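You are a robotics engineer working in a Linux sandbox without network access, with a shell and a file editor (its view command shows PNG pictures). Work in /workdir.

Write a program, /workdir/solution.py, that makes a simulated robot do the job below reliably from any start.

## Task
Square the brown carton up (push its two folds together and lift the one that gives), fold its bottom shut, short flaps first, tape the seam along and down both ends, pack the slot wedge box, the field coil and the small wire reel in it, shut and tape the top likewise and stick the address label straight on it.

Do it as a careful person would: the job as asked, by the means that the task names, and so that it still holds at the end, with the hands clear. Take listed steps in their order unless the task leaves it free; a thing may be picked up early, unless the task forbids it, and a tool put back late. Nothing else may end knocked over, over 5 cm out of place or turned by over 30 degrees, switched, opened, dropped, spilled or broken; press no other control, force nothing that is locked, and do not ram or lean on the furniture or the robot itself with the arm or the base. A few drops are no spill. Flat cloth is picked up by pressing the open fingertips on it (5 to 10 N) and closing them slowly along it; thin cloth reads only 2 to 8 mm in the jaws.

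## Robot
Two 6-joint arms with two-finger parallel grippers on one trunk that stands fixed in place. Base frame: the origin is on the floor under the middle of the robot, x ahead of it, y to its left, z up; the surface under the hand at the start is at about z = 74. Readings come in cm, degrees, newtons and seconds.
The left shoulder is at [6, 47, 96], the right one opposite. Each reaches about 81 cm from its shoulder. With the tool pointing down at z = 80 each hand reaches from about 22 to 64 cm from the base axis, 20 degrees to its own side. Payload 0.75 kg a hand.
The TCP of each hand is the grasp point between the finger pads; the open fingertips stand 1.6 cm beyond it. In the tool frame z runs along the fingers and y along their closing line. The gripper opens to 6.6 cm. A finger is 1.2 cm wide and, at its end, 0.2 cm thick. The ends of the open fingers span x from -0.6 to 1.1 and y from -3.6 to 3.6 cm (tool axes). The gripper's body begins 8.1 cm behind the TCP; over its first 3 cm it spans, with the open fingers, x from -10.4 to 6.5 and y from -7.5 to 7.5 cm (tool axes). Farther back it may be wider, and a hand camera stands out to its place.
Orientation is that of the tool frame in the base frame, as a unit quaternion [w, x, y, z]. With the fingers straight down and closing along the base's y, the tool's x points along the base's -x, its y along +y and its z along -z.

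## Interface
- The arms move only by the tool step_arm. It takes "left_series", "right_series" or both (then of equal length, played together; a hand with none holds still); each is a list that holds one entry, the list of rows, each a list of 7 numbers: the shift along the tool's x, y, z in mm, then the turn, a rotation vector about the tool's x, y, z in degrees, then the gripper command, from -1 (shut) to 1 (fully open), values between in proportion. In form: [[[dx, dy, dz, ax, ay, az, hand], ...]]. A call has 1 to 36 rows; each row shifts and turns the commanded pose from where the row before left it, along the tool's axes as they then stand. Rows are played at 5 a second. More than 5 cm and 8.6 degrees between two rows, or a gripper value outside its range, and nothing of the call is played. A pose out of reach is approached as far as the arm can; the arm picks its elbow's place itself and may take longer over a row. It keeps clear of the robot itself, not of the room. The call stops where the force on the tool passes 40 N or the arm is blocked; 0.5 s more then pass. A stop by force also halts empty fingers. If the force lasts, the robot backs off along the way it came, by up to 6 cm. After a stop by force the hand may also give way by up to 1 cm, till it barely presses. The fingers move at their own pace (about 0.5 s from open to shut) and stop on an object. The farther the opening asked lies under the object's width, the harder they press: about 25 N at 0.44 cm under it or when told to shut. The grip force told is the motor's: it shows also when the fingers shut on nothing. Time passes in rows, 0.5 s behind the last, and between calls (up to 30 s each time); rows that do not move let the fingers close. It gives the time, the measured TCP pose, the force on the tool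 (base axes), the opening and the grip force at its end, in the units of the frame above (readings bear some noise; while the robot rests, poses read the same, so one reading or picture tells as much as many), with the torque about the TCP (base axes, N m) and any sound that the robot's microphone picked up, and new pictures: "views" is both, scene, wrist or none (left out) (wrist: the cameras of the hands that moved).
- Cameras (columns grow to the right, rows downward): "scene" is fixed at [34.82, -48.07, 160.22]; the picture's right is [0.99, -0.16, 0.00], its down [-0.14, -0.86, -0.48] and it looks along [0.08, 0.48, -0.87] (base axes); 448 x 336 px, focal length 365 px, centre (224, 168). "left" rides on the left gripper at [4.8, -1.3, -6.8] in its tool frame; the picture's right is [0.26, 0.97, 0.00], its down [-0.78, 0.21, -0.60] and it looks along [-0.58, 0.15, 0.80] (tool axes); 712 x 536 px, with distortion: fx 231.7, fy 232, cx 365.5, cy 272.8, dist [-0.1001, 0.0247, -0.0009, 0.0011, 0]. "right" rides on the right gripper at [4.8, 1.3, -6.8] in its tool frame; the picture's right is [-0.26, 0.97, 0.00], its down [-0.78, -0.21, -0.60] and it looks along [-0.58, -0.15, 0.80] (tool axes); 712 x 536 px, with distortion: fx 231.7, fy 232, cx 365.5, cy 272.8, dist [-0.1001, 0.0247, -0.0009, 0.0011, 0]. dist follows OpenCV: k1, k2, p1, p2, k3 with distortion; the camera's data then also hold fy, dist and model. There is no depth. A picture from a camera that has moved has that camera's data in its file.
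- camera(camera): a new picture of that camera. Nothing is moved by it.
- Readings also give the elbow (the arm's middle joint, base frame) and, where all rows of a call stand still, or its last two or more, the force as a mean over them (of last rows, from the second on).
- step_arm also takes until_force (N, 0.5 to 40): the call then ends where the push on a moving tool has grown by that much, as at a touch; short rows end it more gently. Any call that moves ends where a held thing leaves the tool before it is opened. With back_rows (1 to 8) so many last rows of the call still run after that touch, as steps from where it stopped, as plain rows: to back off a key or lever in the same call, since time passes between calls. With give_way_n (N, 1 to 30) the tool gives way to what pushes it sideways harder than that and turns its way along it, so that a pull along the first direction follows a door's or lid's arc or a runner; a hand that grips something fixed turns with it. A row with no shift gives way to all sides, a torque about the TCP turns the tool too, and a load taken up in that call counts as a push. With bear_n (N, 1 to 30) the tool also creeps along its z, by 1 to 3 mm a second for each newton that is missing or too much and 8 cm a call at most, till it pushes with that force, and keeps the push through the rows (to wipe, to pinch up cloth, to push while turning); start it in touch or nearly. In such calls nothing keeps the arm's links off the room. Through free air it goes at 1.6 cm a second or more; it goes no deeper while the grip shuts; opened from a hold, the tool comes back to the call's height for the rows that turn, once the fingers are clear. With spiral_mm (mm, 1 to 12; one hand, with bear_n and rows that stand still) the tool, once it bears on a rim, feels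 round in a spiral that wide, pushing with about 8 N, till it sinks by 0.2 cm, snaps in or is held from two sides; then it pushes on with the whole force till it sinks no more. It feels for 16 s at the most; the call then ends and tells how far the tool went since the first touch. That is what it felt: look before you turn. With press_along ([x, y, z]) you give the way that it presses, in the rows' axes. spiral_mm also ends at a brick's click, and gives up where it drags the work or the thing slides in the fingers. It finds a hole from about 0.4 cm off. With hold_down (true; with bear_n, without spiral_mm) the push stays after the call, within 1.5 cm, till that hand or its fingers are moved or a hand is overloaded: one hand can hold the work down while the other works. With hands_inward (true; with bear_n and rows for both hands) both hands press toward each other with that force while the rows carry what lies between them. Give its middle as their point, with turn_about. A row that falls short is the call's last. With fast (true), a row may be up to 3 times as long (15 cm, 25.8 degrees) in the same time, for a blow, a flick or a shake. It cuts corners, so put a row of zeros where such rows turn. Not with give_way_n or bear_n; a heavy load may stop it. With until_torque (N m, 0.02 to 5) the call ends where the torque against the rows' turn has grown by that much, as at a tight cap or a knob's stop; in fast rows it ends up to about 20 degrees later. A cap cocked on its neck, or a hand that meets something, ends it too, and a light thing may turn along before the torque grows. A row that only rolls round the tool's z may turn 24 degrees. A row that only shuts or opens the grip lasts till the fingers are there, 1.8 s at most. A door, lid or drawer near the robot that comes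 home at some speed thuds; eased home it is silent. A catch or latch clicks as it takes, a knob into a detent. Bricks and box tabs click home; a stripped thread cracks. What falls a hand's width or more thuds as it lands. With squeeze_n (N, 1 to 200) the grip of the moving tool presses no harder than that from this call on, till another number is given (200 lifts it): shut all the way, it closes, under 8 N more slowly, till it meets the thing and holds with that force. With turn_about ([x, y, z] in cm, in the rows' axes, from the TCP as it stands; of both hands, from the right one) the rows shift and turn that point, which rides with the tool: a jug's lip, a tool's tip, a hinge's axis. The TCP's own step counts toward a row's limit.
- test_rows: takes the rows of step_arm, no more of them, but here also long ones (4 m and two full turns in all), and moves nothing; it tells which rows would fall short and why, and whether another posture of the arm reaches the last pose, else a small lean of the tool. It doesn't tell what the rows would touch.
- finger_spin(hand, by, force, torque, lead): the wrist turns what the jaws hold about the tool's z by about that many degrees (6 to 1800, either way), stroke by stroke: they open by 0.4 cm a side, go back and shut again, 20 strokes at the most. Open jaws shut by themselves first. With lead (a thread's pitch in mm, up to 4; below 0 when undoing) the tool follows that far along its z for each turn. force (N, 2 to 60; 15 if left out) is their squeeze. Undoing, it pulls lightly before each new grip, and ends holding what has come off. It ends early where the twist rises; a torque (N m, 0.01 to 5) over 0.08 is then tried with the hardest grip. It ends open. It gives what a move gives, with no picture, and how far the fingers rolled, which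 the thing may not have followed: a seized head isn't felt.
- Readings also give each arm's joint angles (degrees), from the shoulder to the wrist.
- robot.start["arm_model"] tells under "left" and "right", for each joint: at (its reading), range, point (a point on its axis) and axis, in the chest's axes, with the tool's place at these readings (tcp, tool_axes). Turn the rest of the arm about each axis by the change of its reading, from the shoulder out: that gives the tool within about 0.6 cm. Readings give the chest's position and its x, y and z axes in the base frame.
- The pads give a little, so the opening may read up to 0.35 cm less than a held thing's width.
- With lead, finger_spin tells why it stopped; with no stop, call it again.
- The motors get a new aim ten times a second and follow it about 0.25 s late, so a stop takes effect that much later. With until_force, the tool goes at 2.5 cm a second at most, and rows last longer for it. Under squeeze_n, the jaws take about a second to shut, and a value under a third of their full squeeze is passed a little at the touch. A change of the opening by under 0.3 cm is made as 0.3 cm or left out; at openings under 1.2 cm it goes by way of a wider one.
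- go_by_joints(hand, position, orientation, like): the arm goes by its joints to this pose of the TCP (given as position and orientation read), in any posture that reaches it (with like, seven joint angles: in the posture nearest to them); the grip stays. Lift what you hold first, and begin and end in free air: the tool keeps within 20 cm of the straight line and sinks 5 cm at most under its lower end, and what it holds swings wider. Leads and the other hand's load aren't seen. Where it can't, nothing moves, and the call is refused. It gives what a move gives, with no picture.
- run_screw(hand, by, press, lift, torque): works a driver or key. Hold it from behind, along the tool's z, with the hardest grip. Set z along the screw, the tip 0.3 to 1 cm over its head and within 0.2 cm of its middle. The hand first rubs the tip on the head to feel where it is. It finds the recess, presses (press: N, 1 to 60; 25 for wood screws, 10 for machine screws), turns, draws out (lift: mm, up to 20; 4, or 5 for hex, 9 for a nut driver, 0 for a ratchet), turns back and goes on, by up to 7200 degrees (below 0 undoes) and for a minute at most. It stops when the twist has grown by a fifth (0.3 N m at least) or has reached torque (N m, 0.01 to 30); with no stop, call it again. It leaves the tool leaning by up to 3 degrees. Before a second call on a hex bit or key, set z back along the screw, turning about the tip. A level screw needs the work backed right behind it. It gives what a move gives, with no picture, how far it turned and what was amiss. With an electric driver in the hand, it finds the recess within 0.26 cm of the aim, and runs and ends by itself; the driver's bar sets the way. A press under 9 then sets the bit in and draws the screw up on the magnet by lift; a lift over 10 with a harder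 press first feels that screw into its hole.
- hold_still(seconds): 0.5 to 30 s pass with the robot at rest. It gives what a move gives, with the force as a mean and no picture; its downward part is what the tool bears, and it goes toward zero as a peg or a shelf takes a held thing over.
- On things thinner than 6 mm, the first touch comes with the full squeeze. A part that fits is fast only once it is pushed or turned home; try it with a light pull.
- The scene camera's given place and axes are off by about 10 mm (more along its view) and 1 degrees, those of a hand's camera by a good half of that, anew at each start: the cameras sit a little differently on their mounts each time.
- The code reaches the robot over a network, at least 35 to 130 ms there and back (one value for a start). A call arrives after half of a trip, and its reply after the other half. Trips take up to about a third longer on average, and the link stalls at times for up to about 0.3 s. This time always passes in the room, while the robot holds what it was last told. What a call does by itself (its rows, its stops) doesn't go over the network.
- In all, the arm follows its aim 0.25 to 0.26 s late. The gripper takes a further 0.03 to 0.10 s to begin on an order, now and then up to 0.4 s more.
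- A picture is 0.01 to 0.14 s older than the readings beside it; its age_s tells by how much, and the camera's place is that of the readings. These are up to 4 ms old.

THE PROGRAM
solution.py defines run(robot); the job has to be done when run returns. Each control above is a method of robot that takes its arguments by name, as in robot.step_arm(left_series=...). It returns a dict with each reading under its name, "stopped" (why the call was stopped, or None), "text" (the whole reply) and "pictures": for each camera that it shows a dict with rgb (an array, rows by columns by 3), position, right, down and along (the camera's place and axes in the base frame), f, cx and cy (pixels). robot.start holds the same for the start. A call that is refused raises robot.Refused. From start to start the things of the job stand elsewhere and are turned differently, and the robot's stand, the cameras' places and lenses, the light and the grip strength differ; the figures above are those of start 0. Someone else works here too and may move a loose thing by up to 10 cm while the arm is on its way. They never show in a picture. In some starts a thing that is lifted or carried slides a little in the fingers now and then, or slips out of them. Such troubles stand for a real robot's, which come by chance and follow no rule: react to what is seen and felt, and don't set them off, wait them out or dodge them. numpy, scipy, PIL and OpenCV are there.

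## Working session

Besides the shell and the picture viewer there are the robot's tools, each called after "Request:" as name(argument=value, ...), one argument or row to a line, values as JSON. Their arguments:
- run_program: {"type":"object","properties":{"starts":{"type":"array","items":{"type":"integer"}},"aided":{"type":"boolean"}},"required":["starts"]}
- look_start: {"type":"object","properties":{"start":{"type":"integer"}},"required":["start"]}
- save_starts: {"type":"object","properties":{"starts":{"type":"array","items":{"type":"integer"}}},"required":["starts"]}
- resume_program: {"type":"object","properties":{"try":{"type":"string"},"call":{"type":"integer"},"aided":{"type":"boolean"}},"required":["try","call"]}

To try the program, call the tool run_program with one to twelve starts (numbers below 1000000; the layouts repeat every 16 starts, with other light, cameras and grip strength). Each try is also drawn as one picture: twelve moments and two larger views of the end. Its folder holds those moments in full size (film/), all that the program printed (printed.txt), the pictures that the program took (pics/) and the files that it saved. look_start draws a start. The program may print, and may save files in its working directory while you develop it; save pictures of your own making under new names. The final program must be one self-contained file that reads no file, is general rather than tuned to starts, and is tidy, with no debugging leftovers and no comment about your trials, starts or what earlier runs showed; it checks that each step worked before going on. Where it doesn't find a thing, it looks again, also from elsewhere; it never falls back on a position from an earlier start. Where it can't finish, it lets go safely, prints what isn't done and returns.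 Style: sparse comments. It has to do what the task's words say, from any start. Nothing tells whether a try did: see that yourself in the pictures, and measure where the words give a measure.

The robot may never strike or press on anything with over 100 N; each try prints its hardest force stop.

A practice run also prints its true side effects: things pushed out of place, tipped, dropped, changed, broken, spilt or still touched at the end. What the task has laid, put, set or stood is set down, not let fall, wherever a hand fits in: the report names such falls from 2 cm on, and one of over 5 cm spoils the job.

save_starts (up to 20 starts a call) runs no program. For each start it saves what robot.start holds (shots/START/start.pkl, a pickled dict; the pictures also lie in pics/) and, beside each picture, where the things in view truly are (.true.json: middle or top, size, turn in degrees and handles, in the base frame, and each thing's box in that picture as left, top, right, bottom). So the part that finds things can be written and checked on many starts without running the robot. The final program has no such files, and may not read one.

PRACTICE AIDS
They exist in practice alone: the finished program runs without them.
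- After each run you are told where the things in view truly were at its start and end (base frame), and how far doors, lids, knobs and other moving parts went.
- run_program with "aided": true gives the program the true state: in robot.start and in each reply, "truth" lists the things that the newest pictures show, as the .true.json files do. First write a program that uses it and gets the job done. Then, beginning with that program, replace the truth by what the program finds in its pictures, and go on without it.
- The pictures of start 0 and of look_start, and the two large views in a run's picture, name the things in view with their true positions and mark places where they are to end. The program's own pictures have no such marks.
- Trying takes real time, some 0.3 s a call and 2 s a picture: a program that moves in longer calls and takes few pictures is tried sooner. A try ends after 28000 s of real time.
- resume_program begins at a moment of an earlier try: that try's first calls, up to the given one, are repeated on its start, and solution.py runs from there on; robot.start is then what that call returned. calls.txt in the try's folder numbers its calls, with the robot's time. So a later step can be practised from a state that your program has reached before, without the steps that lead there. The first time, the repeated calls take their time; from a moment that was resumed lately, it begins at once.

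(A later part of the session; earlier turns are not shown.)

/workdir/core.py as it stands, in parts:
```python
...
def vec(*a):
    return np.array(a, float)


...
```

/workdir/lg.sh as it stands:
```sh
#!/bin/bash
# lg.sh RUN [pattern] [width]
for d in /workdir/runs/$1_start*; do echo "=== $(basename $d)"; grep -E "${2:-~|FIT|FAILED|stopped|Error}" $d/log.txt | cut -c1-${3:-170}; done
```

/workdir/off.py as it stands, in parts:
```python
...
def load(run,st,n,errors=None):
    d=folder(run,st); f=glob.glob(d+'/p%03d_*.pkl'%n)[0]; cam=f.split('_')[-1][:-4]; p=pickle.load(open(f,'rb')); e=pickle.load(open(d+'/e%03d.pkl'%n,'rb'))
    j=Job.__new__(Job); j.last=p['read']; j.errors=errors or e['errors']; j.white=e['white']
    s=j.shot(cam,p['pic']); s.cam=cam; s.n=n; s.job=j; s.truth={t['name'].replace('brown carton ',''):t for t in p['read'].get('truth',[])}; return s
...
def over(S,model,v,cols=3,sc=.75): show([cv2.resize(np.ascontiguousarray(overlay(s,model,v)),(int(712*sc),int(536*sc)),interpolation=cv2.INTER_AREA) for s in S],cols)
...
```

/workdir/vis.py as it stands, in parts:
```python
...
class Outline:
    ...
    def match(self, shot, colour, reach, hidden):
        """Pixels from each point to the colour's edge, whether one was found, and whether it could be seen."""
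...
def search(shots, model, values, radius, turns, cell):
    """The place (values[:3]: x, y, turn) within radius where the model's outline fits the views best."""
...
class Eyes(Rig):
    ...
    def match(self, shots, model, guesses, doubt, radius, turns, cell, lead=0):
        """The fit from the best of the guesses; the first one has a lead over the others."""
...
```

```bash
cd /workdir && cat e100.py off.py && cat vis.py
```

```text
from e099 import *
class F(Dropper):
    def wants(s,name): return False
    def prep(s):
        s.lower=90; s.feeder=vec(36.5,-31.8,-12); s.box=vec(35.5,-5.5,147,0,90,90,90,90); s.gun=s.gun_home=vec(56.7,-38.9,89.8,0); at=s.at('right').p
        s.move(left=1,right=1,rest=2); s.learn(*HANDS,gain=1); s.rise(103); s.shot('scene')
        for turn in (0,-35):
            s.overlook(s.top.p,HANDS,turn)
            for h in HANDS: s.learn_mount(h,s.shot(h))
            s.see_box()
        s.park('left'); s.parted['right']=at
    def test(s): s.fetch_gun(); s.take_gun(); s.put_gun_back(); print('   GUN OK',f1(s.gun))
def run(robot): drive(robot,['prep','test'],cls=F)
"""offline access to a run's shots"""
from harness import *
def folder(run,st=None): return glob.glob('/workdir/runs/%03d_start%s'%(run,'*' if st is None else st))[0]
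def load(run,st,n,errors=None):
    d=folder(run,st); f=glob.glob(d+'/p%03d_*.pkl'%n)[0]; cam=f.split('_')[-1][:-4]; p=pickle.load(open(f,'rb')); e=pickle.load(open(d+'/e%03d.pkl'%n,'rb'))
    j=Job.__new__(Job); j.last=p['read']; j.errors=errors or e['errors']; j.white=e['white']
    s=j.shot(cam,p['pic']); s.cam=cam; s.n=n; s.job=j; s.truth={t['name'].replace('brown carton ',''):t for t in p['read'].get('truth',[])}; return s
def state(run,st,name):
    d=pickle.load(open(folder(run,st)+'/ck_%s.pkl'%name,'rb')); j=Job.__new__(Job); j.__dict__.update(d['rig']); j.truth=d['truth']; return j
def over(S,model,v,cols=3,sc=.75): show([cv2.resize(np.ascontiguousarray(overlay(s,model,v)),(int(712*sc),int(536*sc)),interpolation=cv2.INTER_AREA) for s in S],cols)
def film(run,st,ns,cols=4,w=400):
    ims=[]
    for n in ns:
        f=glob.glob(folder(run,st)+'/p%03d_*.pkl'%n)[0]; im=pickle.load(open(f,'rb'))['pic']['rgb']; im=im if im.shape[1]<700 else im[::-1,::-1]
        im=cv2.resize(np.ascontiguousarray(im),(w,w*3//4),interpolation=cv2.INTER_AREA); cv2.putText(im,str(n),(4,16),0,.55,(255,255,0),2); ims.append(im)
    show(ims,cols)
def pics(run,st,lo,hi,cams='scene left right',cols=5,w=400):
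    ims=[]
    for f in sorted(glob.glob(folder(run,st)+'/pics/*.png')):
        n,c=os.path.basename(f)[:-4].split('_')
        if lo<=int(n)<=hi and c in cams:
            im=cv2.imread(f)[...,::-1]; im=im if im.shape[1]<700 else im[::-1,::-1]
            im=cv2.resize(np.ascontiguousarray(im),(w,w*3//4),interpolation=cv2.INTER_AREA); cv2.putText(im,n+c[0],(4,16),0,.55,(255,255,0),2); ims.append(im)
    show(ims,cols)
from core import *
from copy import copy
from itertools import product

TABLE, LABEL_HEIGHT = 74.0, 81.5


def ramp(v, lo, hi):
    return np.clip((v - lo) / (hi - lo), 0, 1).astype(np.float32)


def tones(rgb):
    """Per pixel: warmth (red over blue), greenness and lightness, all logarithmic."""
    L = np.log(cv2.GaussianBlur(rgb.astype(np.float32), (0, 0), 0.7) + 6)
    return np.dstack([L[..., 0] - L[..., 2], L[..., 1] - (L[..., 0] + L[..., 2]) / 2, L.mean(2)])


def table_tone(view, tone, usual):
    """The table's tone in a view; once that camera's usual one is known, only its lightness is taken anew."""
    grid = np.stack(np.meshgrid(np.arange(24, 60, 0.5), np.arange(-55, 55, 0.5), [TABLE]), -1)[:, :, 0]
    s = view.sample(grid, tone)
    if usual is None:
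        bare = s[(np.abs(grid[..., 1]) >= 19) & (s[..., 2] > 0)]
        bare = bare[bare[:, 2] > np.percentile(bare[:, 2], 90) - 0.45]
        usual = np.median(bare, 0)
        for spread in (0.1, 0.05, 0.05):
            usual = np.median(bare[np.linalg.norm(bare[:, :2] - usual[:2], axis=1) < spread], 0)
    s = s[(s[..., 2] > usual[2] - 0.7) & (np.linalg.norm(s[..., :2] - usual[:2], axis=-1) < 0.04)]
    return vec(*usual[:2], np.median(s[:, 2])) if len(s) > 150 else usual


COLOURS = {
    "card": lambda w, g, l: ramp(w, 0.12, 0.28) * ramp(g, -0.16, -0.1),
    "orange": lambda w, g, l: ramp(w, 0.2, 0.5) * ramp(g, -0.16, -0.1),
    "copper": lambda w, g, l: ramp(w, 0.45, 0.7) * ramp(g, -0.2, -0.12),
    "blue": lambda w, g, l: ramp(-w, 0.3, 0.5) * ramp(-g, -0.1, -0.05),
    "teal": lambda w, g, l: ramp(-w, 0.2, 0.5) * ramp(g, 0.02, 0.08) * ramp(-g, -0.3, -0.2),
    "green": lambda w, g, l: ramp(g, 0.17, 0.3),
    "cream": lambda w, g, l: ramp(w + 0.3 * l, 0.02, 0.11) * ramp(l, -0.2, -0.05) * ramp(-w, -0.35, -0.25),
    "white": lambda w, g, l: ramp(l - 1.5 * w, 0.08, 0.28) * ramp(w, -0.35, -0.22),
    "slate": lambda w, g, l: ramp(-l, 0.3, 0.6) * ramp(-w, -0.05, 0.05) * ramp(w, -0.55, -0.4),
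    "dark": lambda w, g, l: ramp(-l, 0.55, 1.05),
    "coal": lambda w, g, l: ramp(-l, 0.45, 0.85) * ramp(w, -0.55, -0.38) * ramp(-w, -0.4, -0.2),
    "warm": lambda w, g, l: w,
    "none": lambda w, g, l: np.zeros_like(l),
    "hidden": lambda w, g, l: (((l < -0.75) & (w < 0.17) & (w > -0.4))
                               | ((l < -0.35) & (w < -0.07) & (w > -0.25))).astype(np.float32),
}


class Shot(View):
    """A view whose colours are taken against the table's and whose place a fit may correct."""

    def __init__(self, pic, white, effect, play, pivot=None):
        super().__init__(pic)
        self.told, self.maps, self.effect, self.play = self.pose, {}, effect, play
        self.pivot = self.pose.p if pivot is None else pivot
        tone = tones(self.rgb)
        self.white = table_tone(self, tone, white)
        self.tone = tone - self.white
        self.correct(np.zeros(6))

    def correct(self, slip):
        self.slip, self.pose = np.array(slip, float), slipped(self.told, slip, self.pivot)

    def map(self, name):
        if name not in self.maps:
            self.maps[name] = COLOURS[name](*np.moveaxis(self.tone, 2, 0))
        return self.maps[name]

    def read(self, name, pixels, outside=0.0):
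        uv = np.clip(pixels, -1e4, 1e4).astype(np.float32)
        return cv2.remap(self.map(name), uv[..., 0], uv[..., 1], cv2.INTER_LINEAR, borderValue=outside)

    def tape_sign(self, top, place):
        """How much warmer in tone the middle of the seam is at that place than the card on both sides."""
        flat = place[2] == 0
        if (self.pose.p - top @ place) @ (Z if flat else top.R[:, 0] * np.sign(place[0])) < 2:
            return 0.0
        tones = []
        for across in ((-1.4, -0.8, 0.8, 1.4), (-5.5, -4.5, 4.5, 5.5)):
            points = [[place + n * Y + d * (X if flat else Z) for n in across] for d in (-0.3, 0, 0.3)]
            uv = self.project(top @ points)
            card = self.read("card", uv) > 0.5
            tones.append(np.median(self.read("warm", uv)[card]) if card.sum() > 4 else np.nan)
        return float(np.nan_to_num(tones[0] - tones[1]))


class Outline:
    """Points along the border that some faces of one colour have in a view; of a winding, only the near side shows."""

    def __init__(self, shot, faces, colour, step):
        corners = np.concatenate(faces)
        a = np.arange(len(corners))
        starts = np.cumsum([0] + [len(f) for f in faces])
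        b = np.concatenate([np.roll(a[i:j], -1) for i, j in zip(starts, starts[1:])])
        lengths = np.linalg.norm(corners[a] - corners[b], axis=1)
        count = np.ceil(lengths / step + 1e-6).astype(int)
        self.a, self.b = np.repeat(a, count), np.repeat(b, count)
        self.t = np.concatenate([(np.arange(n) + 0.5) / n for n in count])[:, None]
        rim = shot.project(self.points(faces, self.t - 0.5 / np.repeat(count, count)[:, None]))
        mask = np.zeros(shot.rgb.shape[:2], np.uint8)
        for i, j in zip(starts, starts[1:]):
            ring = np.int32(np.clip(rim[(self.a >= i) & (self.a < j)], -3000, 3000) * 8)
            if colour != "copper" or cv2.contourArea(ring, True) < 0:
                cv2.fillPoly(mask, [ring], 255, shift=3)
        points = self.points(faces)
        uv = shot.project(points)
        along = shot.project(self.points(faces, self.t + 0.01)) - uv
        normal = along[:, ::-1] * (1, -1) / (np.linalg.norm(along, axis=1, keepdims=True) + 1e-9)
        probe = np.float32(np.clip(uv[:, None] + normal[:, None] * vec(-2.5, 2.5)[:, None], -1e4, 1e4))
        one, other = cv2.remap(mask, probe[..., 0], probe[..., 1], cv2.INTER_NEAREST).T > 0
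        depth = (shot.pose.inv() @ points)[:, 2]
        keep = (one != other) & (depth > 2) & np.all((uv > 5) & (uv < vec(*mask.shape[::-1]) - 6), 1)
        self.normal = (normal * np.where(one, 1, -1)[:, None])[keep]
        self.a, self.b, self.t, self.uv = self.a[keep], self.b[keep], self.t[keep], uv[keep]
        self.share = np.repeat(lengths / count / step, count)[keep]
        self.scale = shot.K[0, 0] / np.linalg.norm(points[keep] - shot.pose.p, axis=1)

    def points(self, faces, t=None):
        corners, t = np.concatenate(faces), self.t if t is None else t
        return corners[self.a] * (1 - t) + corners[self.b] * t

    def match(self, shot, colour, reach, hidden):
        """Pixels from each point to the colour's edge, whether one was found, and whether it could be seen."""
        w, most = 3, int(min(60, reach * self.scale.max())) + 2
        line = self.uv[:, None] + self.normal[:, None] * np.arange(-most - w + 0.5, most + w + 3)[:, None]
        total = np.pad(np.cumsum(shot.read(colour, line), 1), ((0, 0), (1, 0)))
        blind = np.pad(np.cumsum(shot.read(hidden, line, 1.0), 1), ((0, 0), (1, 0)))
        at = np.arange(w, 2 * most + w + 1)
        off = (at - most - w) / (reach * self.scale[:, None] + 2)
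        step = (2 * total[:, at] - total[:, at - w] - total[:, at + w]) / w
        step[(blind[:, at + w + 3] - blind[:, at] > 2.5) | (np.abs(off) > 1)] = 0
        rows, best = np.arange(len(line)), np.argmax(step - 0.3 * off ** 2, 1)
        shift = best - most - w + total[rows, best + 2 * w] - total[rows, best]
        found = step[rows, best] > 0.5
        return shift, found, found | (blind[:, most + 2 * w + 3] - blind[:, most] < 2.5)


def search(shots, model, values, radius, turns, cell):
    """The place (values[:3]: x, y, turn) within radius where the model's outline fits the views best."""
    grid = np.stack(np.meshgrid(*[np.arange(-int(radius / cell), radius / cell + 0.01) * cell] * 2, [0]), -1).reshape(-1, 3)
    best = (-np.inf, values)
    for turn in turns:
        tried = values + np.eye(len(values))[2] * turn
        score = -0.02 * np.linalg.norm(grid, axis=1) ** 2 / radius - 0.005 * abs(turn)
        for shot, (faces, colour, hidden) in product(shots, model(tried)):
            line = Outline(shot, faces, colour, 2 * cell)
            if len(line.t):
                uv = shot.project(line.points(faces) + grid[:, None])
                gap = line.normal * (0.8 * cell * line.scale[:, None] + 1)
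                clear = 1 - np.maximum(shot.read(hidden, uv - gap, 1.0), shot.read(hidden, uv + gap, 1.0))
                edge = shot.read(colour, uv - gap) - shot.read(colour, uv + gap)
                score = score + (clear * (edge - 0.2)) @ line.share
        if score.max() > best[0]:
            best = (score.max(), tried + np.pad(grid[score.argmax(), :2], (0, len(values) - 2)))
    return best


def align(shot, model, values):
    """Shift a view whose place is still doubtful so that the model lies on what it shows."""
    seen = search([shot], model, values, 6, range(-8, 9, 4), 0.7)[1]
    pose = placed(values) @ placed(seen).inv() @ shot.pose
    Q = pose.R @ shot.told.R.T
    shot.correct(np.r_[pose.p - shot.pivot - Q @ (shot.told.p - shot.pivot), rotvec(Q)])


def refine(shots, model, values, expected, doubt, slips, spread, reach):
    """Fit the model's values and the views' slips to the edges, both drawn toward what is expected of them."""
    values, free = np.array(values, float), np.flatnonzero(doubt)
    prior = block_diag(np.diag(np.array(doubt, float)[free] ** -2), np.linalg.inv(spread))
    for reach in np.geomspace(reach, 0.45, 4 + int(2 * reach)):
        parts = model(values)
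        nudged = [model(values + 0.05 * np.eye(len(values))[i]) for i in free]
        rows, misses, grades = [np.zeros((0, len(prior)))], [np.zeros(0)], []
        for k, shot in enumerate(shots):
            good = visible = 0
            for j, (faces, colour, hidden) in enumerate(parts):
                line = Outline(shot, faces, colour, 0.6)
                if not len(line.t):
                    continue
                shift, found, seen = line.match(shot, colour, reach, hidden)
                across = lambda points: ((shot.project(points) - line.uv) * line.normal).sum(1) / 0.05
                J, points, slip = np.zeros((len(shift), len(prior))), line.points(faces), shot.slip
                for i, other in enumerate(nudged):
                    J[:, i] = across(line.points(other[j][0]))
                for i in range(6):
                    shot.correct(slip + 0.05 * np.eye(6)[i])
                    J[:, len(free) + 6 * k + i] = across(points)
                shot.correct(slip)
                noise = 0.25 * line.scale + 1.2
                rows.append((J / noise[:, None])[found])
                misses.append((shift / noise)[found])
                good, visible = good + (found & (np.abs(shift) < 1.3 * noise)).sum(), visible + seen.sum()
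            grades.append((good, visible))
        J, miss, step = np.vstack(rows), np.concatenate(misses), np.zeros(len(prior))
        pull = np.concatenate([(expected - values)[free], slips - np.concatenate([s.slip for s in shots])])
        for soft in (4 * reach, 2 * reach, 1.3 * reach, 1.3 * reach):
            trust = 1 / (1 + ((miss - J @ step) / soft) ** 2)
            known = J.T @ (J * trust[:, None]) + prior
            step = np.linalg.solve(known, J.T @ (miss * trust) + prior @ pull)
        values[free] += step[:len(free)]
        for k, shot in enumerate(shots):
            shot.correct(shot.slip + step[len(free) + 6 * k:][:6])
    return values, np.array(grades), np.linalg.inv(known)[len(free):, len(free):]


class Fit:
    """A model laid on some shots. Kept, it also teaches the calibration."""

    def __init__(self, errors, shots, model, values, doubt, expected=None, reach=2.0):
        self.errors, self.shots = errors, shots
        self.effect = np.vstack([s.effect for s in shots])
        self.slips = self.effect @ errors.mean
        self.spread = self.effect @ errors.spread @ self.effect.T + np.diag(np.concatenate([s.play for s in shots]) ** 2)
        self.values, self.grades, self.left = refine(shots, model, values, values if expected is None else expected,
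                                                     doubt, self.slips, self.spread, reach)
        self.change = np.concatenate([s.slip for s in shots]) - self.slips
        self.surprise = self.change @ np.linalg.solve(self.spread, self.change)
        self.count = self.grades[:, 0].sum()
        self.grade = self.count / max(self.grades[:, 1].sum(), 1)
        clearest = np.max(self.grades[:, 0] / np.maximum(self.grades[:, 1], 40))
        self.plain = (self.grade >= 0.6 or clearest >= 0.68) and self.count >= 15

    def keep(self):
        gain = self.errors.spread @ self.effect.T @ np.linalg.inv(self.spread)
        self.errors.mean = self.errors.mean + gain @ self.change
        self.errors.spread = self.errors.spread - gain @ (self.spread - self.left) @ gain.T
        return self.values


# ---------------------------------------------------------------- shapes

LONG, WIDE, HIGH, FLAP = 10.67, 7.67, 5.06, 7.6


def placed(values, z=0.0):
    return Pose((values[0], values[1], z), rot(Z, values[2]))


def cuboid(lo, hi):
    c = np.array([[x, y, z] for x in (lo[0], hi[0]) for y in (lo[1], hi[1]) for z in (lo[2], hi[2])])
    return [c[list(i)] for i in ((0, 1, 3, 2), (4, 5, 7, 6), (0, 1, 5, 4), (2, 3, 7, 6), (0, 2, 6, 4), (1, 3, 7, 5))]


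def tube(skew, upper, lower):
    """Faces of the carton about its middle: x along it, z through it. Flaps (+x, +y, -x, -y): degrees inward."""
    long, wide = 10.5 * X + 0.3 * rot(Z, -skew)[:, 0], 7.5 * rot(Z, -skew)[:, 1] + 0.3 * Y
    ring = [long - wide, long + wide, wide - long, -long - wide]
    faces = []
    for i in range(4):
        a, b, high = ring[i], ring[(i + 1) % 4], HIGH if i % 2 else HIGH - 0.38
        faces.append(np.array([a - high * Z, b - high * Z, b + high * Z, a + high * Z]))
        along = unit(b - a)
        a, b = a + 0.45 * along, b - 0.45 * along
        for up, angles in ((Z, upper), (-Z, lower)):
            out = FLAP * (cos(angles[i]) * up + sin(angles[i]) * np.cross(Z, along))
            faces.append(np.array([a, b, b + out, a + out]) + high * up)
    return faces


def fingers(pose, width):
    faces = []
    for s in (-1, 1):
        tip, root = [[vec(0.3 + x * (0.56 + 0.23 * d), s * (width / 2 + y * d), 1.6 - d)
                      for x, y in ((-1, 0.06), (1, 0.06), (1, 0.39), (-1, 0.39))] for d in (0.01, 3)]
        faces += [pose @ np.array([tip[i - 1], tip[i], root[i], root[i - 1]]) for i in range(4)]
    return lambda v: [(faces, "dark", "none")]


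def flat_carton(v):
    """Its x runs from the right fold to the left one."""
    panels = ((18, -3, 0.1, 0.1, 12.7), (-3, -18, 0.1, 0.7, 12.35), (18, 3, 0.7, 1.25, 12.35), (3, -18, 1.25, 1.25, 12.7))
    return [([placed(v, TABLE) @ [[a, -w, low], [a, w, low], [b, w, high], [b, -w, high]]
              for a, b, low, high, w in panels], "card", "hidden")]


def lying_carton(v, lower=0):
    """Values: the middle and turn of the wall it lies on, and the skew. The end toward the robot is open."""
    frame = placed(v, TABLE + 0.35) @ Pose(7.5 * vec(sin(v[3]), 0, cos(v[3])), rot(X, -90))
    return [([frame @ f for f in tube(-v[3], [0] * 4, [lower] * 4)], "card", "hidden")]


def standing_carton(v, lower=0):
    """Values: x, y, turn, skew and the four upper flaps."""
    frame = placed(v, TABLE + HIGH + (0.15 if lower else FLAP + 0.05))
    return [([frame @ f for f in tube(v[3], v[4:8], [lower] * 4)], "card", "hidden")]


def disc(x, y, z, radius):
    a = np.radians(np.arange(0, 360, 20))
    return np.column_stack([x + radius * np.cos(a), y + radius * np.sin(a), np.full(len(a), z)])


def rounded(half_length, half_width, radius):
    ring = disc(0, 0, 0, radius) @ rot(Z, 5)
    return ring + np.sign(ring) * (half_length - radius, half_width - radius, 0)


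def mantle(a, b):
    return [np.array([a[i - 1], a[i], b[i], b[i - 1]]) for i in range(len(a))]


def drum(x, y, low, high, radius):
    a, b = disc(x, y, low, radius), disc(x, y, high, radius)
    return [a, b] + mantle(a, b)


def plate(x0, x1, y0, y1, z):
    return np.array([[x0, y0, z], [x1, y0, z], [x1, y1, z], [x0, y1, z]])


def posed(frame, *parts):
    return [([frame @ f for f in faces], colour, hidden) for faces, colour, hidden in parts]


def board(v):
    return posed(placed(v, TABLE), ([plate(-8.7, 8.7, -9.15, 9.15, 0.5)], "teal", "hidden"))


def feeder(v):
    """About the middle of its label, x from the label's free end toward the feeder's back."""
    return posed(placed(v, LABEL_HEIGHT), ([plate(-5, 5, -3, 3, 0)], "white", "none"),
                 (cuboid((-2, -6, -7.5), (9.2, 6, -0.1)), "slate", "white"))


def gun_at(frame):
    """Its x runs toward the nose, its z along the roll's axle."""
    return posed(frame, (drum(3.55, 0.88, -2.3, 2.2, 5.4), "orange", "hidden"),
                 ([disc(3.55, 0.88, 2.3, 3.6)], "blue", "hidden"),
                 (cuboid((-15, -2.62, -1.35), (-2.6, -0.72, 1.35)), "blue", "hidden"))


def gun_frame(v):
    """Here and for the goods, the last value tells what the thing rests on: 0 as it was laid out, else one of its sides."""
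    return placed(v, TABLE + 4.9) @ Pose(R=rot(Y, -21.8) @ rot(X, -90)) if v[3] else placed(v, TABLE + 2.9)


def lying_gun(v):
    return gun_at(gun_frame(v))


def winding(v, height, ring, half):
    return posed(placed(v, height) @ Pose(R=rot(X, 90)), (mantle(ring - half * Z, ring + half * Z), "copper", "none"))


def wedge_box(v, floor):
    half, high = (1.5, 4.2) if v[3] else (2.1, 3.0)
    return posed(placed(v, floor + high), ([plate(-4.25, 4.25, -half, -0.45 * half, 0)], "green", "hidden"),
                 ([plate(-4.25, 4.25, -0.45 * half, half, 0)], "white", "hidden"))


def coil(v, floor):
    if v[3]:
        along, up = (2.6, 2.1) if v[3] == 1 else (2.1, 2.6)
        return winding(v, floor + up, rounded(along - 0.15, up - 0.15, 0.8), 1.35)
    return posed(placed(v, floor + 3.2), ([rounded(2.6, 2.1, 0.9)], "cream", "hidden"))


def reel(v, floor):
    if v[3]:
        return winding(v, floor + 2.6, disc(0, 0, 0, 2.3), 1.6)
    return posed(placed(v, floor + 3.8), ([disc(0, 0, 0, 2.6)], "coal", "none"),
                 ([plate(-1.4, 1.4, -0.5, 0.5, 0)], "white", "none"))


def label_at(frame):
    return posed(frame, ([plate(-5, 5, -3, 3, 0)], "white", "hidden"))


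# ---------------------------------------------------------------- looking

class Eyes(Rig):
    def __init__(self, robot):
        super().__init__(robot)
        self.white = {}

    def shot(self, camera, pic=None):
        pic = pic or self.robot.camera(camera=camera)["pictures"][camera]
        if camera == "scene":
            shot = Shot(pic, self.white.get(camera), np.eye(6, 42), np.full(6, 0.02))
        else:
            hand = self.read(camera)
            effect = self.errors.on_camera(camera, hand, vec(*pic["position"]))
            shot = Shot(pic, self.white.get(camera), effect + self.errors.on_tool(camera, self.joints(camera)),
                        vec(0.15, 0.15, 0.15, 0.35, 0.35, 0.35), hand.p)
        self.white.setdefault(camera, shot.white)
        shot.correct(shot.effect @ self.errors.mean)
        return shot

    def shots(self, *cameras):
        return [self.shot(c) for c in cameras]

    def learn_mount(self, hand, shot):
        """Where the open fingers show tells how the camera sits on the hand."""
        view = copy(shot)
        view.effect, view.play = self.errors.on_camera(hand, self.read(hand), shot.told.p), np.full(6, 0.12)
        view.correct(view.effect @ self.errors.mean)
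        fit = Fit(self.errors, [view], fingers(self.read(hand), self.width(hand)), np.zeros(1), [0], reach=1.5)
        if fit.grade > 0.6 and fit.surprise < 20:
            fit.keep()

    def match(self, shots, model, guesses, doubt, radius, turns, cell, lead=0):
        """The fit from the best of the guesses; the first one has a lead over the others."""
        for shot in shots:
            shot.correct(shot.effect @ self.errors.mean)
        rough = [s for s in shots if np.trace(s.effect @ self.errors.spread @ s.effect.T) > 12]
        found = [search([s for s in shots if s not in rough] or shots, model, guess, radius, turns, cell)
                 for guess in np.atleast_2d(np.array(guesses, float))]
        values = found[np.argmax([score + lead * (i == 0) for i, (score, _) in enumerate(found)])][1]
        for shot in rough:
            align(shot, model, values)
        fit = Fit(self.errors, shots, model, values, doubt, reach=2.5 * cell)
        self.report(fit, model)
        return fit

    def best_fit(self, shots, model, starts, *how):
        fits = []
        for start in starts:
            for shot in shots:
                shot.correct(shot.effect @ self.errors.mean)
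            fits.append(Fit(self.errors, shots, model, start, *how))
        fit = max(fits, key=lambda fit: fit.grade)
        self.report(fit, model)
        return fit

    def find(self, shots, *how):
        """The model's values as the shots show them, or None."""
        fit = self.match(shots, *how)
        if not fit.plain:
            return None
        return fit.keep() if fit.grade > 0.75 and fit.surprise < 8 + 7 * len(shots) else fit.values

    def report(self, fit, model):
        pass
```

```bash
cd /workdir && sed -n 312,640p job.py
```

```text
    def see_box(self, *flaps, hands=HANDS):
        """Find the standing carton; flaps are the states, other than the known one, that its flaps may be in."""
        guesses = [self.box] + [np.r_[self.box[:4], angles] for angles in flaps]
        doubt = np.where((self.box > 55) & np.isin(range(8), (4, 6)), 0, BOX_DOUBT)
        self.box = self.look("the carton", hands, self.top.p[2], lambda v: standing_carton(v, self.lower), guesses, doubt, lead=10)

    def pinched(self):
        return min(map(self.width, HANDS)) > 0.1

    def stands(self):
        shots, turns = self.shots("scene", *HANDS), range(-24, 25, 8)
        up = self.match(shots, lambda v: standing_carton(v, self.lower), self.box, BOX_DOUBT, 12, turns, 1.0)
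        down = self.match(shots, lambda v: lying_carton(v, self.lower), self.lying, (3, 3, 10, 12), 12, turns, 1.0)
        return up.grade > down.grade

    def stand_up(self):
        """Take the lying carton by the short flaps at its near end and stand it on the other end."""
        def pinch(frame, skew=0, back=0):
            R = pointing(rot(Y, 33) @ X, -Z)
            return each(lambda h: frame @ Pose((-10.9, side(h) * LONG + 2 * sin(skew), 2), R).back(back))

        def lying():
            skew = self.lying[3]
            return Pose(placed(self.lying, TABLE + 0.35) @ (7.5 * vec(sin(skew), 0, cos(skew))), rot(Z, self.lying[2] - 90))

        def carried(t, lift=1.5):
            frame = lying().toward(goal, t)
            frame.p[2] = TABLE + lift + 7.85 * cos(90 * t) + (HIGH + (0.2 if self.lower else FLAP + 0.05)) * sin(90 * t)
            return pinch(frame)

        goal = Pose((33.5, -1, 0), rot(Y, 90))
        for _ in attempts("the carton could not be stood up"):
            self.travel(grip=0.4, **raised(pinch(lying(), 0, 4.5), 8))
            self.approach(lambda: pinch(lying(), self.lying[3], 4.5), lambda: self.see_lying(overlook=False), 0.4)
            self.go(tol=0.3, **pinch(lying(), self.lying[3], 4.5))
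            self.move(speed=6, **pinch(lying(), self.lying[3]))
            self.move(left=-1, right=-1, rest=3)
            held = self.pinched()
            if held:
                held = self.move(speed=8, spin=25, **series([carried(t / 5) for t in range(6)] + [carried(1, 0)]))
            held = held and self.pinched()
            self.note("upright")
            self.move(left=0.4, right=0.4, rest=2)
            self.go(**each(lambda h: self.aim(h).turned(Y, -20 * held) + 6 * Z))
            self.box = vec(*goal.p[:2], 90, -self.lying[3], 0, 0, 0, 0)
            if held:
                return
            self.rise(103)
            self.overlook(vec(40, 0, TABLE + 8), HANDS)
            if self.stands():
                return
            self.see_lying()

    def on_long_flaps(self, height, out=0.0, top=None):
        def hand(h):
            across = WIDE + out - 5.9 * np.tan(np.radians(self.box[6 + side(h)]))
            return (top or self.top) @ Pose((side(h) * 4, -side(h) * across, height), downward(-Y, side(h) * 15))
        return each(hand)

    def set_in_place(self):
        """Carry it by its long flaps to where the tape gun reaches both ends."""
        for _ in attempts("the carton could not be set in place", 5):
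            if np.all(np.abs(self.box[:3] - WORK) < (1.5, 1.8, 5)):
                return
            self.approach(lambda: self.on_long_flaps(12.5), self.see_box, 0.2)
            start, goal = self.top, placed(WORK, self.top.p[2])
            self.go(speed=7, **series([self.on_long_flaps(10), self.on_long_flaps(5.9)]))
            self.move(left=-1, right=-1, rest=3)
            if self.pinched():
                way = [self.on_long_flaps(6.9, top=start.toward(goal, t / 3)) for t in range(4)]
                self.move(speed=8, spin=20, **series(way + [self.on_long_flaps(5.9, top=goal)]))
                now = self.at("left") @ way[0]["left"].inv() @ start
                self.box[:3] = *now.p[:2], heading(now.R[:, 0]) % 360
            self.move(left=0.2, right=0.2, rest=2)
            self.rise(self.top.p[2] + 11)
            self.see_box()

    def slide_back(self):
        """With folded flaps, a carton that has strayed is pushed back between the hands, by its sides and then by its ends."""
        def walls(top, out, force=0):
            def hand(h):
                way, reach, lean = (-Y, WIDE, 32) if askew else (X, LONG + 3.6, 8)
                pose = top @ tip_at(side(h) * (reach + out) * way - 1.5 * Z, downward(X, 0, -side(h) * lean))
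                return pose.pushing(top.R @ way * -side(h) * force)
            return each(hand)

        for _ in range(4):
            along, across, _ = placed(WORK).inv() @ placed(self.box).p
            askew = abs(across) > 2.2 or abs(self.box[2] - WORK[2]) > 7
            if not askew and abs(along) < 2.5:
                return
            self.approach(lambda: raised(walls(self.top, 4), 10), self.see_box, 1)
            start, goal = self.top, placed(WORK, self.top.p[2])
            way = goal.R[:, 0] * ((goal.p - start.p) @ goal.R[:, 0])
            goal = goal - way if askew else start + way
            steps = [walls(start.toward(goal, t / 3), 0.1, 7) for t in range(4)]
            self.go(**walls(start, 2.5))
            self.move(speed=5, spin=15, **series([walls(start, 0.1, 2), *steps, walls(goal, 2.5)]))
            self.go(**raised(walls(goal, 4), 10))
            self.box[:3] = *goal.p[:2], heading(goal.R[:, 0]) % 360
            self.see_box()

    def spread(self):
        """Bend the long flaps outward, to make room for the hand."""
        def inside(angle, height=0.0, force=0):
            def hand(h):
                tip = vec(0, -side(h) * (5.1 + FLAP * sin(angle)), FLAP * cos(angle) - 1.5 + height)
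                push = force * vec(0, -side(h) * cos(angle), -sin(angle))
                return (self.top @ tip_at(tip, downward(X, 0, -side(h) * 28))).pushing(self.top.R @ push)
            return each(hand)

        for _ in attempts("the long flaps did not stay open"):
            self.travel(grip=1, **inside(-3, 7))
            self.go(tol=0.4, **inside(-3, 3))
            self.move(speed=6, **series([inside(-3), inside(8), inside(20, 0, 1), inside(32, 0, 2), inside(46, 0, 2)]))
            self.note("spread")
            self.go(**series([inside(25, 1), inside(12, 7)]))
            self.box[[5, 7]] = -15
            self.see_box()
            if max(self.box[5], self.box[7]) < -10:
                return

    def turn_over(self):
        """Clamped by its end walls, above its middle, the carton swings round and is laid on its side."""
        def clamp(frame, out, force=0):
            def hand(h):
                inward, slope = -side(h) * Y, 53 + 3 * side(h)
                R = pointing(inward * cos(slope) - Z * sin(slope), Z) @ rot(Z, side(h) * 90)
                return (frame @ Pose(-(10.8 + out) * inward - 1.6 * R[:, 2], R)).pushing(frame.R @ inward * force)
            return each(hand)

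        def start():
            return Pose(self.top @ vec(0, 3.2, -4.2), rot(Z, self.box[2] - 90) @ rot(Y, -45))

        self.approach(lambda: raised(clamp(start(), 5), 7), self.see_box, -1)
        self.go(tol=0.3, **clamp(start(), 3))
        self.move(speed=3, **clamp(start(), 0.9, 8), rest=1)

        def carried(t, lift=2.2):
            middle = start().p + t * (vec(46, 1, 0) - start().p)
            middle[2] = TABLE + lift + 10.6 * sin(90 * t) + 13 * cos(90 * t)
            return Pose(middle, rot(Z, (self.box[2] - 90) * (1 - t ** 1.5)) @ rot(Y, 90 * t - 45))

        self.move(speed=8, spin=20, **series([clamp(carried(t / 8), 0.9 - 0.09 * t, 8 + 0.4 * t) for t in range(9)]))
        self.note("hanging")
        self.move(speed=5, **series([clamp(carried(1, -0.3), 0.2, 11), clamp(carried(1, 0), 2.5)]))
        self.go(**raised(clamp(carried(1, 0), 5), 9))
        self.lying, self.lower = vec(45, 1, 90, 0), 90
        self.see_lying()

    # ------------------------------------------------------------ folding

    def fold_short_flaps(self):
        """Each open hand pushes a flap in with one finger, then pinches it against the wall to crease it."""
        def hands(along, height, width=6.6, lean=0, force=0):
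            def hand(h):
                pose = self.top @ tip_at(vec(side(h) * (along + width / 2), 0, height), downward(X, 0, -side(h) * lean))
                return pose.pushing(self.top.R @ vec(-side(h) * force, 0, -force))
            return each(hand)

        def pushed(angle):
            return hands(10.15 - 4.9 * sin(angle) + 0.9 * cos(angle), 4.9 * cos(angle) + 0.3 * sin(angle) - 0.4,
                         lean=8 * max(0, 1 - angle / 60), force=1.5 * min(1, angle / 20))

        self.approach(lambda: hands(13, 9.5, lean=14), self.see_box, 1)
        self.go(tol=0.3, **hands(13, 4.5, lean=8))
        self.move(speed=7, **series([pushed(a) for a in (8, 20, 33, 45, 58, 70, 83, 95)] + [hands(5.3, -3.6)]))
        self.note("in")
        for width, along in ((4, 7.2), (2.3, 8.6), (1.0, 9.7)):
            self.move(speed=4, rest=1, **each(lambda h: (hands(along, -3.6, width)[h], grip_for(width))))
        self.note("creased")
        creased = max(map(self.width, HANDS)) < 3
        self.move(rest=1, **each(lambda h: (hands(5.3, -3.4)[h], 1)))
        self.go(**hands(5.5, 9))
        self.box[[3, 4, 6]] = 0, 90, 90
        return creased

    def fold_long_flaps(self):
        def pushed(angle, out=0.0):
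            def hand(h):
                inward = vec(0, side(h) * cos(angle), -sin(angle))
                point = vec(0, -side(h) * (7.4 - 5.2 * sin(angle)), 5.2 * cos(angle) - 0.2) - (0.6 + out) * inward
                force = 0 if out else 4 * np.clip(angle / 30, 0, 1) + 3 * (angle > 85)
                return (self.top @ tip_at(point, downward(X, 0, -side(h) * 32))).pushing(self.top.R @ inward * force)
            return each(hand)

        first, (one, other) = min(self.box[5], self.box[7], 0), self.box[[5, 7]]
        sprung = [(a, one, b, other) for a, b in ((0, 0), (0, 90), (90, 0)) if max(one, other) < 25]
        self.approach(lambda: raised(pushed(first, 2.5), 5), lambda: self.see_box(*sprung), 1)
        if min(self.box[4], self.box[6]) < 55:
            return
        self.go(tol=0.3, **pushed(first, 2))
        self.move(speed=7, **series([pushed(a) for a in np.linspace(first + 8, 97, 9)]))
        self.note("long")
        self.go(speed=8, **series([pushed(70, 0.5), pushed(45, 2.5), pushed(35, 9)]))
        self.box[[5, 7]] = 46
        self.see_box((90, 0, 90, 0), (90, 0, 90, 46), (90, 46, 90, 0))

    def fold(self):
        for _ in attempts("the flaps did not fold", 4):
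            if max(self.box[5], self.box[7]) < 25:
                self.set_in_place()
                if not self.fold_short_flaps():
                    continue
            self.slide_back()
            self.fold_long_flaps()
            if min(self.box[4], self.box[6]) >= 55 and min(self.box[5], self.box[7]) > 25:
                return

    # ------------------------------------------------------------ taping

    def gun_grip(self, gun, held):
        """The grip on the lying gun, rolled about the handle if the arm is too short for it."""
        for roll in sorted(range(-27, 28, 3), key=abs):
            pose = gun_frame(gun) @ held.turned(X, roll)
            if stretch("right", pose) < 58.5:
                return pose
        return gun_frame(gun) @ held

    def gun_is_home(self):
        return np.all(np.abs(wrap(self.gun - self.gun_home)) < (2.8, 2.8, 20, 1))

    def reach_gun(self, held):
        def see():
            self.gun = self.look("the tape gun", ["right"], TABLE + 3, lying_gun, self.gun, (3, 3, 10, 0), 11, cell=0.7)

        self.approach(lambda: dict(right=self.gun_grip(self.gun, held) + 11 * Z), see, 1 if held is ON_ROLL else 0.5)
        self.go(right=self.gun_grip(self.gun, held) + 4 * Z, tol=0.3)

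    def lift_gun(self, held):
        """Gives whether the gun came up with the hand."""
        grip = self.gun_grip(self.gun, held)
        self.go(right=grip, speed=6, tol=0.3)
        self.move(right=-1, rest=3)
        if 1.7 < self.width("right") < (6 if held is ON_ROLL else 2.8):
            self.places["right"] = self.gun_grip(self.gun_home, held)
            self.hold_gun(held)
            self.move(right=lifted("right", grip, 8), speed=6)
            self.go(right=lifted("right", grip, 20))
            if self.width("right") > 1.5:
                self.rise(grip.p[2] + 18, "right")
                return True
        self.release("right", 2.7)
        return False

    def take_gun(self):
        for attempt in attempts("the tape gun could not be picked up", 5):
            left_at = self.gun
            self.reach_gun(GRIP)
            if np.any(np.abs(wrap(self.gun - left_at)) > (1.5, 1.5, 8, 1)):
                self.gun_home = self.gun
            if attempt < 2 and self.moved("right", lying_gun, self.gun):
                self.rise(TABLE + 14, "right")
            elif self.lift_gun(GRIP):
                return
            else:
                self.fetch_gun()

    def fetch_gun(self):
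        """Bring back a gun that has fallen or strayed; one that stands on its edge is first laid flat beside the feeder."""
        for _ in attempts("the tape gun is not back in its place", 6):
            self.move(right=1)
            self.gun = self.seek("the tape gun", "right", lying_gun, 2, 1.0)
            if self.gun_is_home():
                return
            steepest = min((on_handle(-5.5, lean) for lean in range(-6, 37, 6)),
                           key=lambda grip: max(stretch("right", gun_frame(self.gun) @ grip), 55))
            held = ON_ROLL if self.gun[3] else steepest
            self.travel(right=lifted("right", self.gun_grip(self.gun, held), 18))
            self.reach_gun(held)
            if not self.lift_gun(held):
                continue
            if held is ON_ROLL:
                self.places["right"] = placed((54, self.feeder[1] - 22, 175), TABLE + 5.5) @ Pose(R=rot(X, -35)) @ held
            self.put_back("right", 7 * Y * (held is ON_ROLL))

    def hold_gun(self, held):
        self.held, self.load["right"] = held, (4.5, held.inv() @ vec(2, 0, 0), held.inv() @ ROLLER)

    def rolling(self, along, height, tilt, push=0, press=0):
        """The right hand, with the gun's roller there in the seam's frame and its handle tilted forward."""
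        nose = -vec(sin(tilt), 0, cos(tilt))
        R = np.column_stack([nose, np.cross(Y, nose), Y])
        return (self.top @ Pose(vec(along, 0, height) - R @ ROLLER, R) @ self.held).pushing(self.top.R @ vec(push, 0, -press))

    def see_gun_in_hand(self):
        """The gun turns in the fingers under its own weight."""
        hand = self.at("right")
        model = lambda v: gun_at(hand @ offset(v) @ GRIP.inv())
        starts = np.outer((0, -15, -28, -41), np.eye(6)[4])
        fit = self.best_fit(self.shots("scene", *HANDS), model, starts, (0.8, 0.4, 0.8, 3, 12, 3))
        if fit.grade > 0.36:
            self.hold_gun(GRIP @ offset(fit.values).inv())

    def lay_tape(self):
        """Up one end, along the seam and down the other, never rolling backward; tilting the gun back cuts the tape."""
        def astride(height, force=0):
            return (self.top @ tip_at(vec(3, 0, height), downward(-Y, 35))).pushing(-force * Z)

        def beside(height, force=0, across=-4.8):
            return (self.top @ tip_at(vec(-1, across, height), downward(X, 0, -35))).pushing(-force * Z)

        def bear(pose, force, rest=0):
            R = self.aim("right").toward(pose, 0.5).R
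            self.move(right=pose, speed=5, rest=rest, bear_n=force, press_along=[float(v) for v in R.T @ -Z])
            self.note("bear", "left")

        G = self.rolling
        self.travel(grip=1, left=astride(9))
        self.move(left=[astride(4, 1), astride(2, 3), astride(0.5, 8), astride(0, 14)], speed=6)
        self.box[4:] = 90
        for extra in (0, 0.6, 1.2):
            self.travel(right=G(-18, 4, 0), speed=14)
            while self.width("right") < 1.2:
                self.release("right", 2.7)
                self.fetch_gun()
                self.take_gun()
                self.travel(right=G(-18, 4, 0), speed=14)
            self.see_gun_in_hand()
            self.note("start", "left")
            self.go(right=[G(-15, 0, 0), G(-14, -5.5, 0)], tol=0.4)
            self.heard, wall = [], extra - 11.7
            self.move(speed=5, right=[G(wall, -4.6, 0), G(wall, -3.4, 0, 7)])
            self.note("wall", "left")
            self.move(speed=5, right=G(wall, 0, 0, 7))
            if self.heard[-1:] == ["rip"]:
                break
            self.go(right=G(-15, 1, 0))
        else:
```

```bash
cd /workdir && cat runs/101_start213/printed.txt | tail -40; ls runs/101_start213/ | grep p0 | tail -20
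```

```text
p003_scene.pkl
p005_left.pkl
p006_right.pkl
p007_scene.pkl
p008_left.pkl
p009_right.pkl
p011_left.pkl
p012_right.pkl
p013_scene.pkl
p014_left.pkl
p015_right.pkl
p019_scene.pkl
p020_right.pkl
p023_scene.pkl
p024_right.pkl
p040_scene.pkl
p041_right.pkl
```

```bash
cd /workdir && ls runs/101_start213/ | grep -v '^[pe]0'; ./lg.sh 101 "" 200 | tail -30; python3 - <<'EOF'
from off import *
S=[load(101,213,40),load(101,213,41)]
j=S[1].job
j.report=lambda f,m:None
import time
for yaw0 in (175,-5):
    f=j.match(S,lying_gun,(54,-49.8,yaw0,0),(3,3,10,0),11,range(-24,25,6),0.7)
    print(f.values,f.grade,f.grades,f.count)
    print(search(S,lying_gun,vec(54,-49.8,yaw0,0),11,range(-24,25,6),1.0))
f=j.match(S,lying_gun,(54,-49.8,175,0),(3,3,10,0),11,range(-24,25,6),0.7)
over(S,lying_gun,f.values,2,1)
EOF
```

```text
calls.txt
ck_prep.pkl
film
film.png
fit009_box.jpg
fit015_box.jpg
fit020_lying_gun.jpg
fit024_lying_gun.jpg
fit041_lying_gun.jpg
log.txt
pics
printed.txt
solution.py
=== 101_start213
   FIT box [7, 8, 9] [35.9 -5.6 146.5 -1.9 90.0 89.6 90.0 84.1] grade 0.96 [[162, 191], [284, 286], [298, 301]] surprise 8 TRUE [35.3 -5.8 146.5] batf=90.2 frtf=90.3 letf=90.5 ritf=90.3 
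   FIT box [13, 14, 15] [35.7 -5.5 146.1 -2.9 90.0 88.1 90.0 83.2] grade 0.92 [[267, 286], [210, 241], [253, 263]] surprise 3 TRUE [35.3 -5.8 146.5] batf=90.2 frtf=90.3 letf=90.5 ritf=90.3 
   FIT lying_gun [19, 20] [61.2 -51.9 115.6 0.0] grade 0.32 [[122, 386], [130, 397]] surprise 14 TRUE blue tape [59.4 -51.5] 135
   FIT lying_gun [19, 20] [59.4 -51.6 136.4 1.0] grade 0.67 [[188, 332], [285, 377]] surprise 2 TRUE blue tape [59.4 -51.5] 135
   FIT lying_gun [23, 24] [59.2 -51.5 135.4 1.0] grade 0.61 [[190, 334], [268, 414]] surprise 3 TRUE blue tape [59.4 -51.5] 135
   FIT lying_gun [40, 41] [46.8 -50.4 -10.3 0.0] grade 0.77 [[256, 292], [282, 408]] surprise 5 TRUE blue tape [54.2 -49.9] 177
   FIT lying_gun [40, 41] [52.9 -48.0 181.6 1.0] grade 0.53 [[264, 420], [200, 454]] surprise 9 TRUE blue tape [54.2 -49.9] 177
FAILED test the right hand cannot reach [ 41. -51.  95.] 
[ 54.  -49.5 177.9   0. ] 0.9031531531531531 [[348 372]
 [454 516]] 802
(np.float64(153.1887920425564), array([ 54. , -49.8, 181. ,   0. ]))
[ 47.5 -52.5  23.6   0. ] 0.7941176470588235 [[260 266]
 [280 414]] 540
(np.float64(102.12051368386511), array([ 47. , -51.8,   7. ,   0. ]))
```

View /workdir/tmp/a.png

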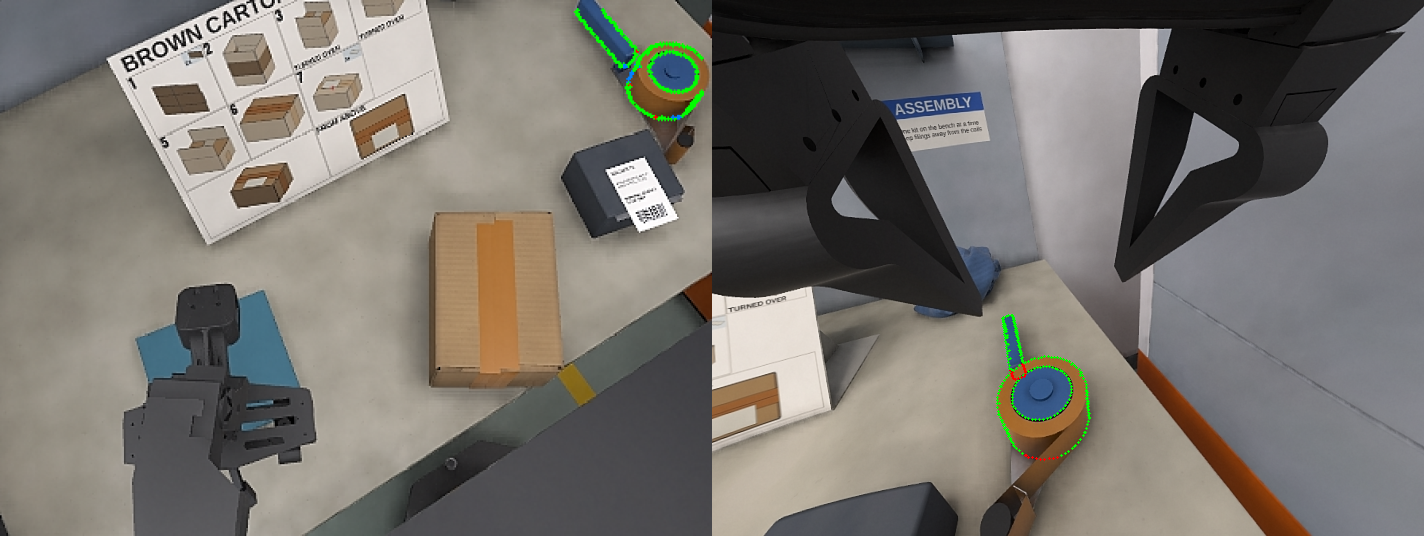

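```bash
cd /workdir && grep -n "parted" core.py job.py; tail -22 runs/101_start213/calls.txt | cut -c1-200; python3 - <<'EOF'
from off import *
S=[load(101,213,40),load(101,213,41)]
j=S[1].job
j.report=lambda f,m:None
print([np.trace(s.effect @ j.errors.spread @ s.effect.T) for s in S])
print(S[1].told.p, S[1].told.R[:,2])
for x,y in ((50,-50),(50,-46),(48,-55)):
  for g in product((x - 11, x, x + 11), (y - 11, y, y + 11), [90], [0]):
    r=search(S,lying_gun,vec(*g),6,range(-180,180,12),1.0)
    print(g,round(r[0]),r[1])
EOF
```

```text
core.py:242:        self.load, self.parted = dict.fromkeys(HANDS), dict.fromkeys(HANDS)
core.py:287:        self.parted.update({h: self.at(h).p for h in apart if self.width(h) <= 1.2})
job.py:128:        x, y, _ = self.parted[hand]
job.py:171:            self.parted[hand] = self.at(hand).p
job.py:825:            if np.linalg.norm((self.parted["left"] - self.top.p)[:2]) < 15:
371 551.4 s camera
372 557.3 s step_arm
373 560.3 s step_arm
374 560.3 s camera
375 560.4 s camera
376 561.8 s step_arm
377 563.3 s step_arm
378 564.7 s step_arm
379 566.6 s step_arm
380 568.6 s step_arm
381 571.6 s step_arm
382 572.9 s step_arm
383 573.8 s step_arm
384 576.1 s step_arm
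385 577.5 s step_arm
386 579.5 s step_arm
387 581.0 s step_arm
388 581.8 s step_arm
389 582.9 s step_arm
390 585.9 s step_arm
391 586.0 s camera
392 586.1 s camera
[np.float64(1.4341738589292665), np.float64(1.9602002649093606)]
[ 32.5 -49.4 103.4] [ 0.9 -0.2 -0.4]
(39, -61, 90, 0) 8 [ 42. -58. 198.   0.]
(39, -50, 90, 0) 7 [ 41. -47. 150.   0.]
(39, -39, 90, 0) 3 [ 44. -44. 246.   0.]
(50, -61, 90, 0) 58 [ 52. -55.  78.   0.]
(50, -50, 90, 0) 122 [ 55. -50. 174.   0.]
(50, -39, 90, 0) -1 [ 45. -41. 258.   0.]
(61, -61, 90, 0) -4 [ 55. -55. 114.   0.]
(61, -50, 90, 0) 133 [ 55. -50. 174.   0.]
(61, -39, 90, 0) -13 [ 64. -45.  30.   0.]
(39, -57, 90, 0) 10 [ 42. -58. 198.   0.]
(39, -46, 90, 0) 6 [ 43. -48.  42.   0.]
(39, -35, 90, 0) 4 [ 45. -41. 258.   0.]
(50, -57, 90, 0) 82 [ 48. -52.   6.   0.]
(50, -46, 90, 0) 135 [ 55. -50. 174.   0.]
(50, -35, 90, 0) -1 [ 45. -41. 258.   0.]
(61, -57, 90, 0) 75 [ 55. -52. 150.   0.]
(61, -46, 90, 0) 129 [ 55. -50. 174.   0.]
(61, -35, 90, 0) -24 [ 57. -40.  66.   0.]
(37, -66, 90, 0) -1 [ 31. -60.  78.   0.]
(37, -55, 90, 0) 11 [ 42. -58. 198.   0.]
(37, -44, 90, 0) 8 [ 42. -46.   6.   0.]
(48, -66, 90, 0) 2 [ 45. -62. 222.   0.]
(48, -55, 90, 0) 86 [ 48. -52.   6.   0.]
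(48, -44, 90, 0) 97 [ 48. -50. -30.   0.]
(59, -66, 90, 0) -8 [ 53. -68. 186.   0.]
(59, -55, 90, 0) 125 [ 55. -50. 174.   0.]
(59, -44, 90, 0) 130 [ 55. -50. 174.   0.]
```

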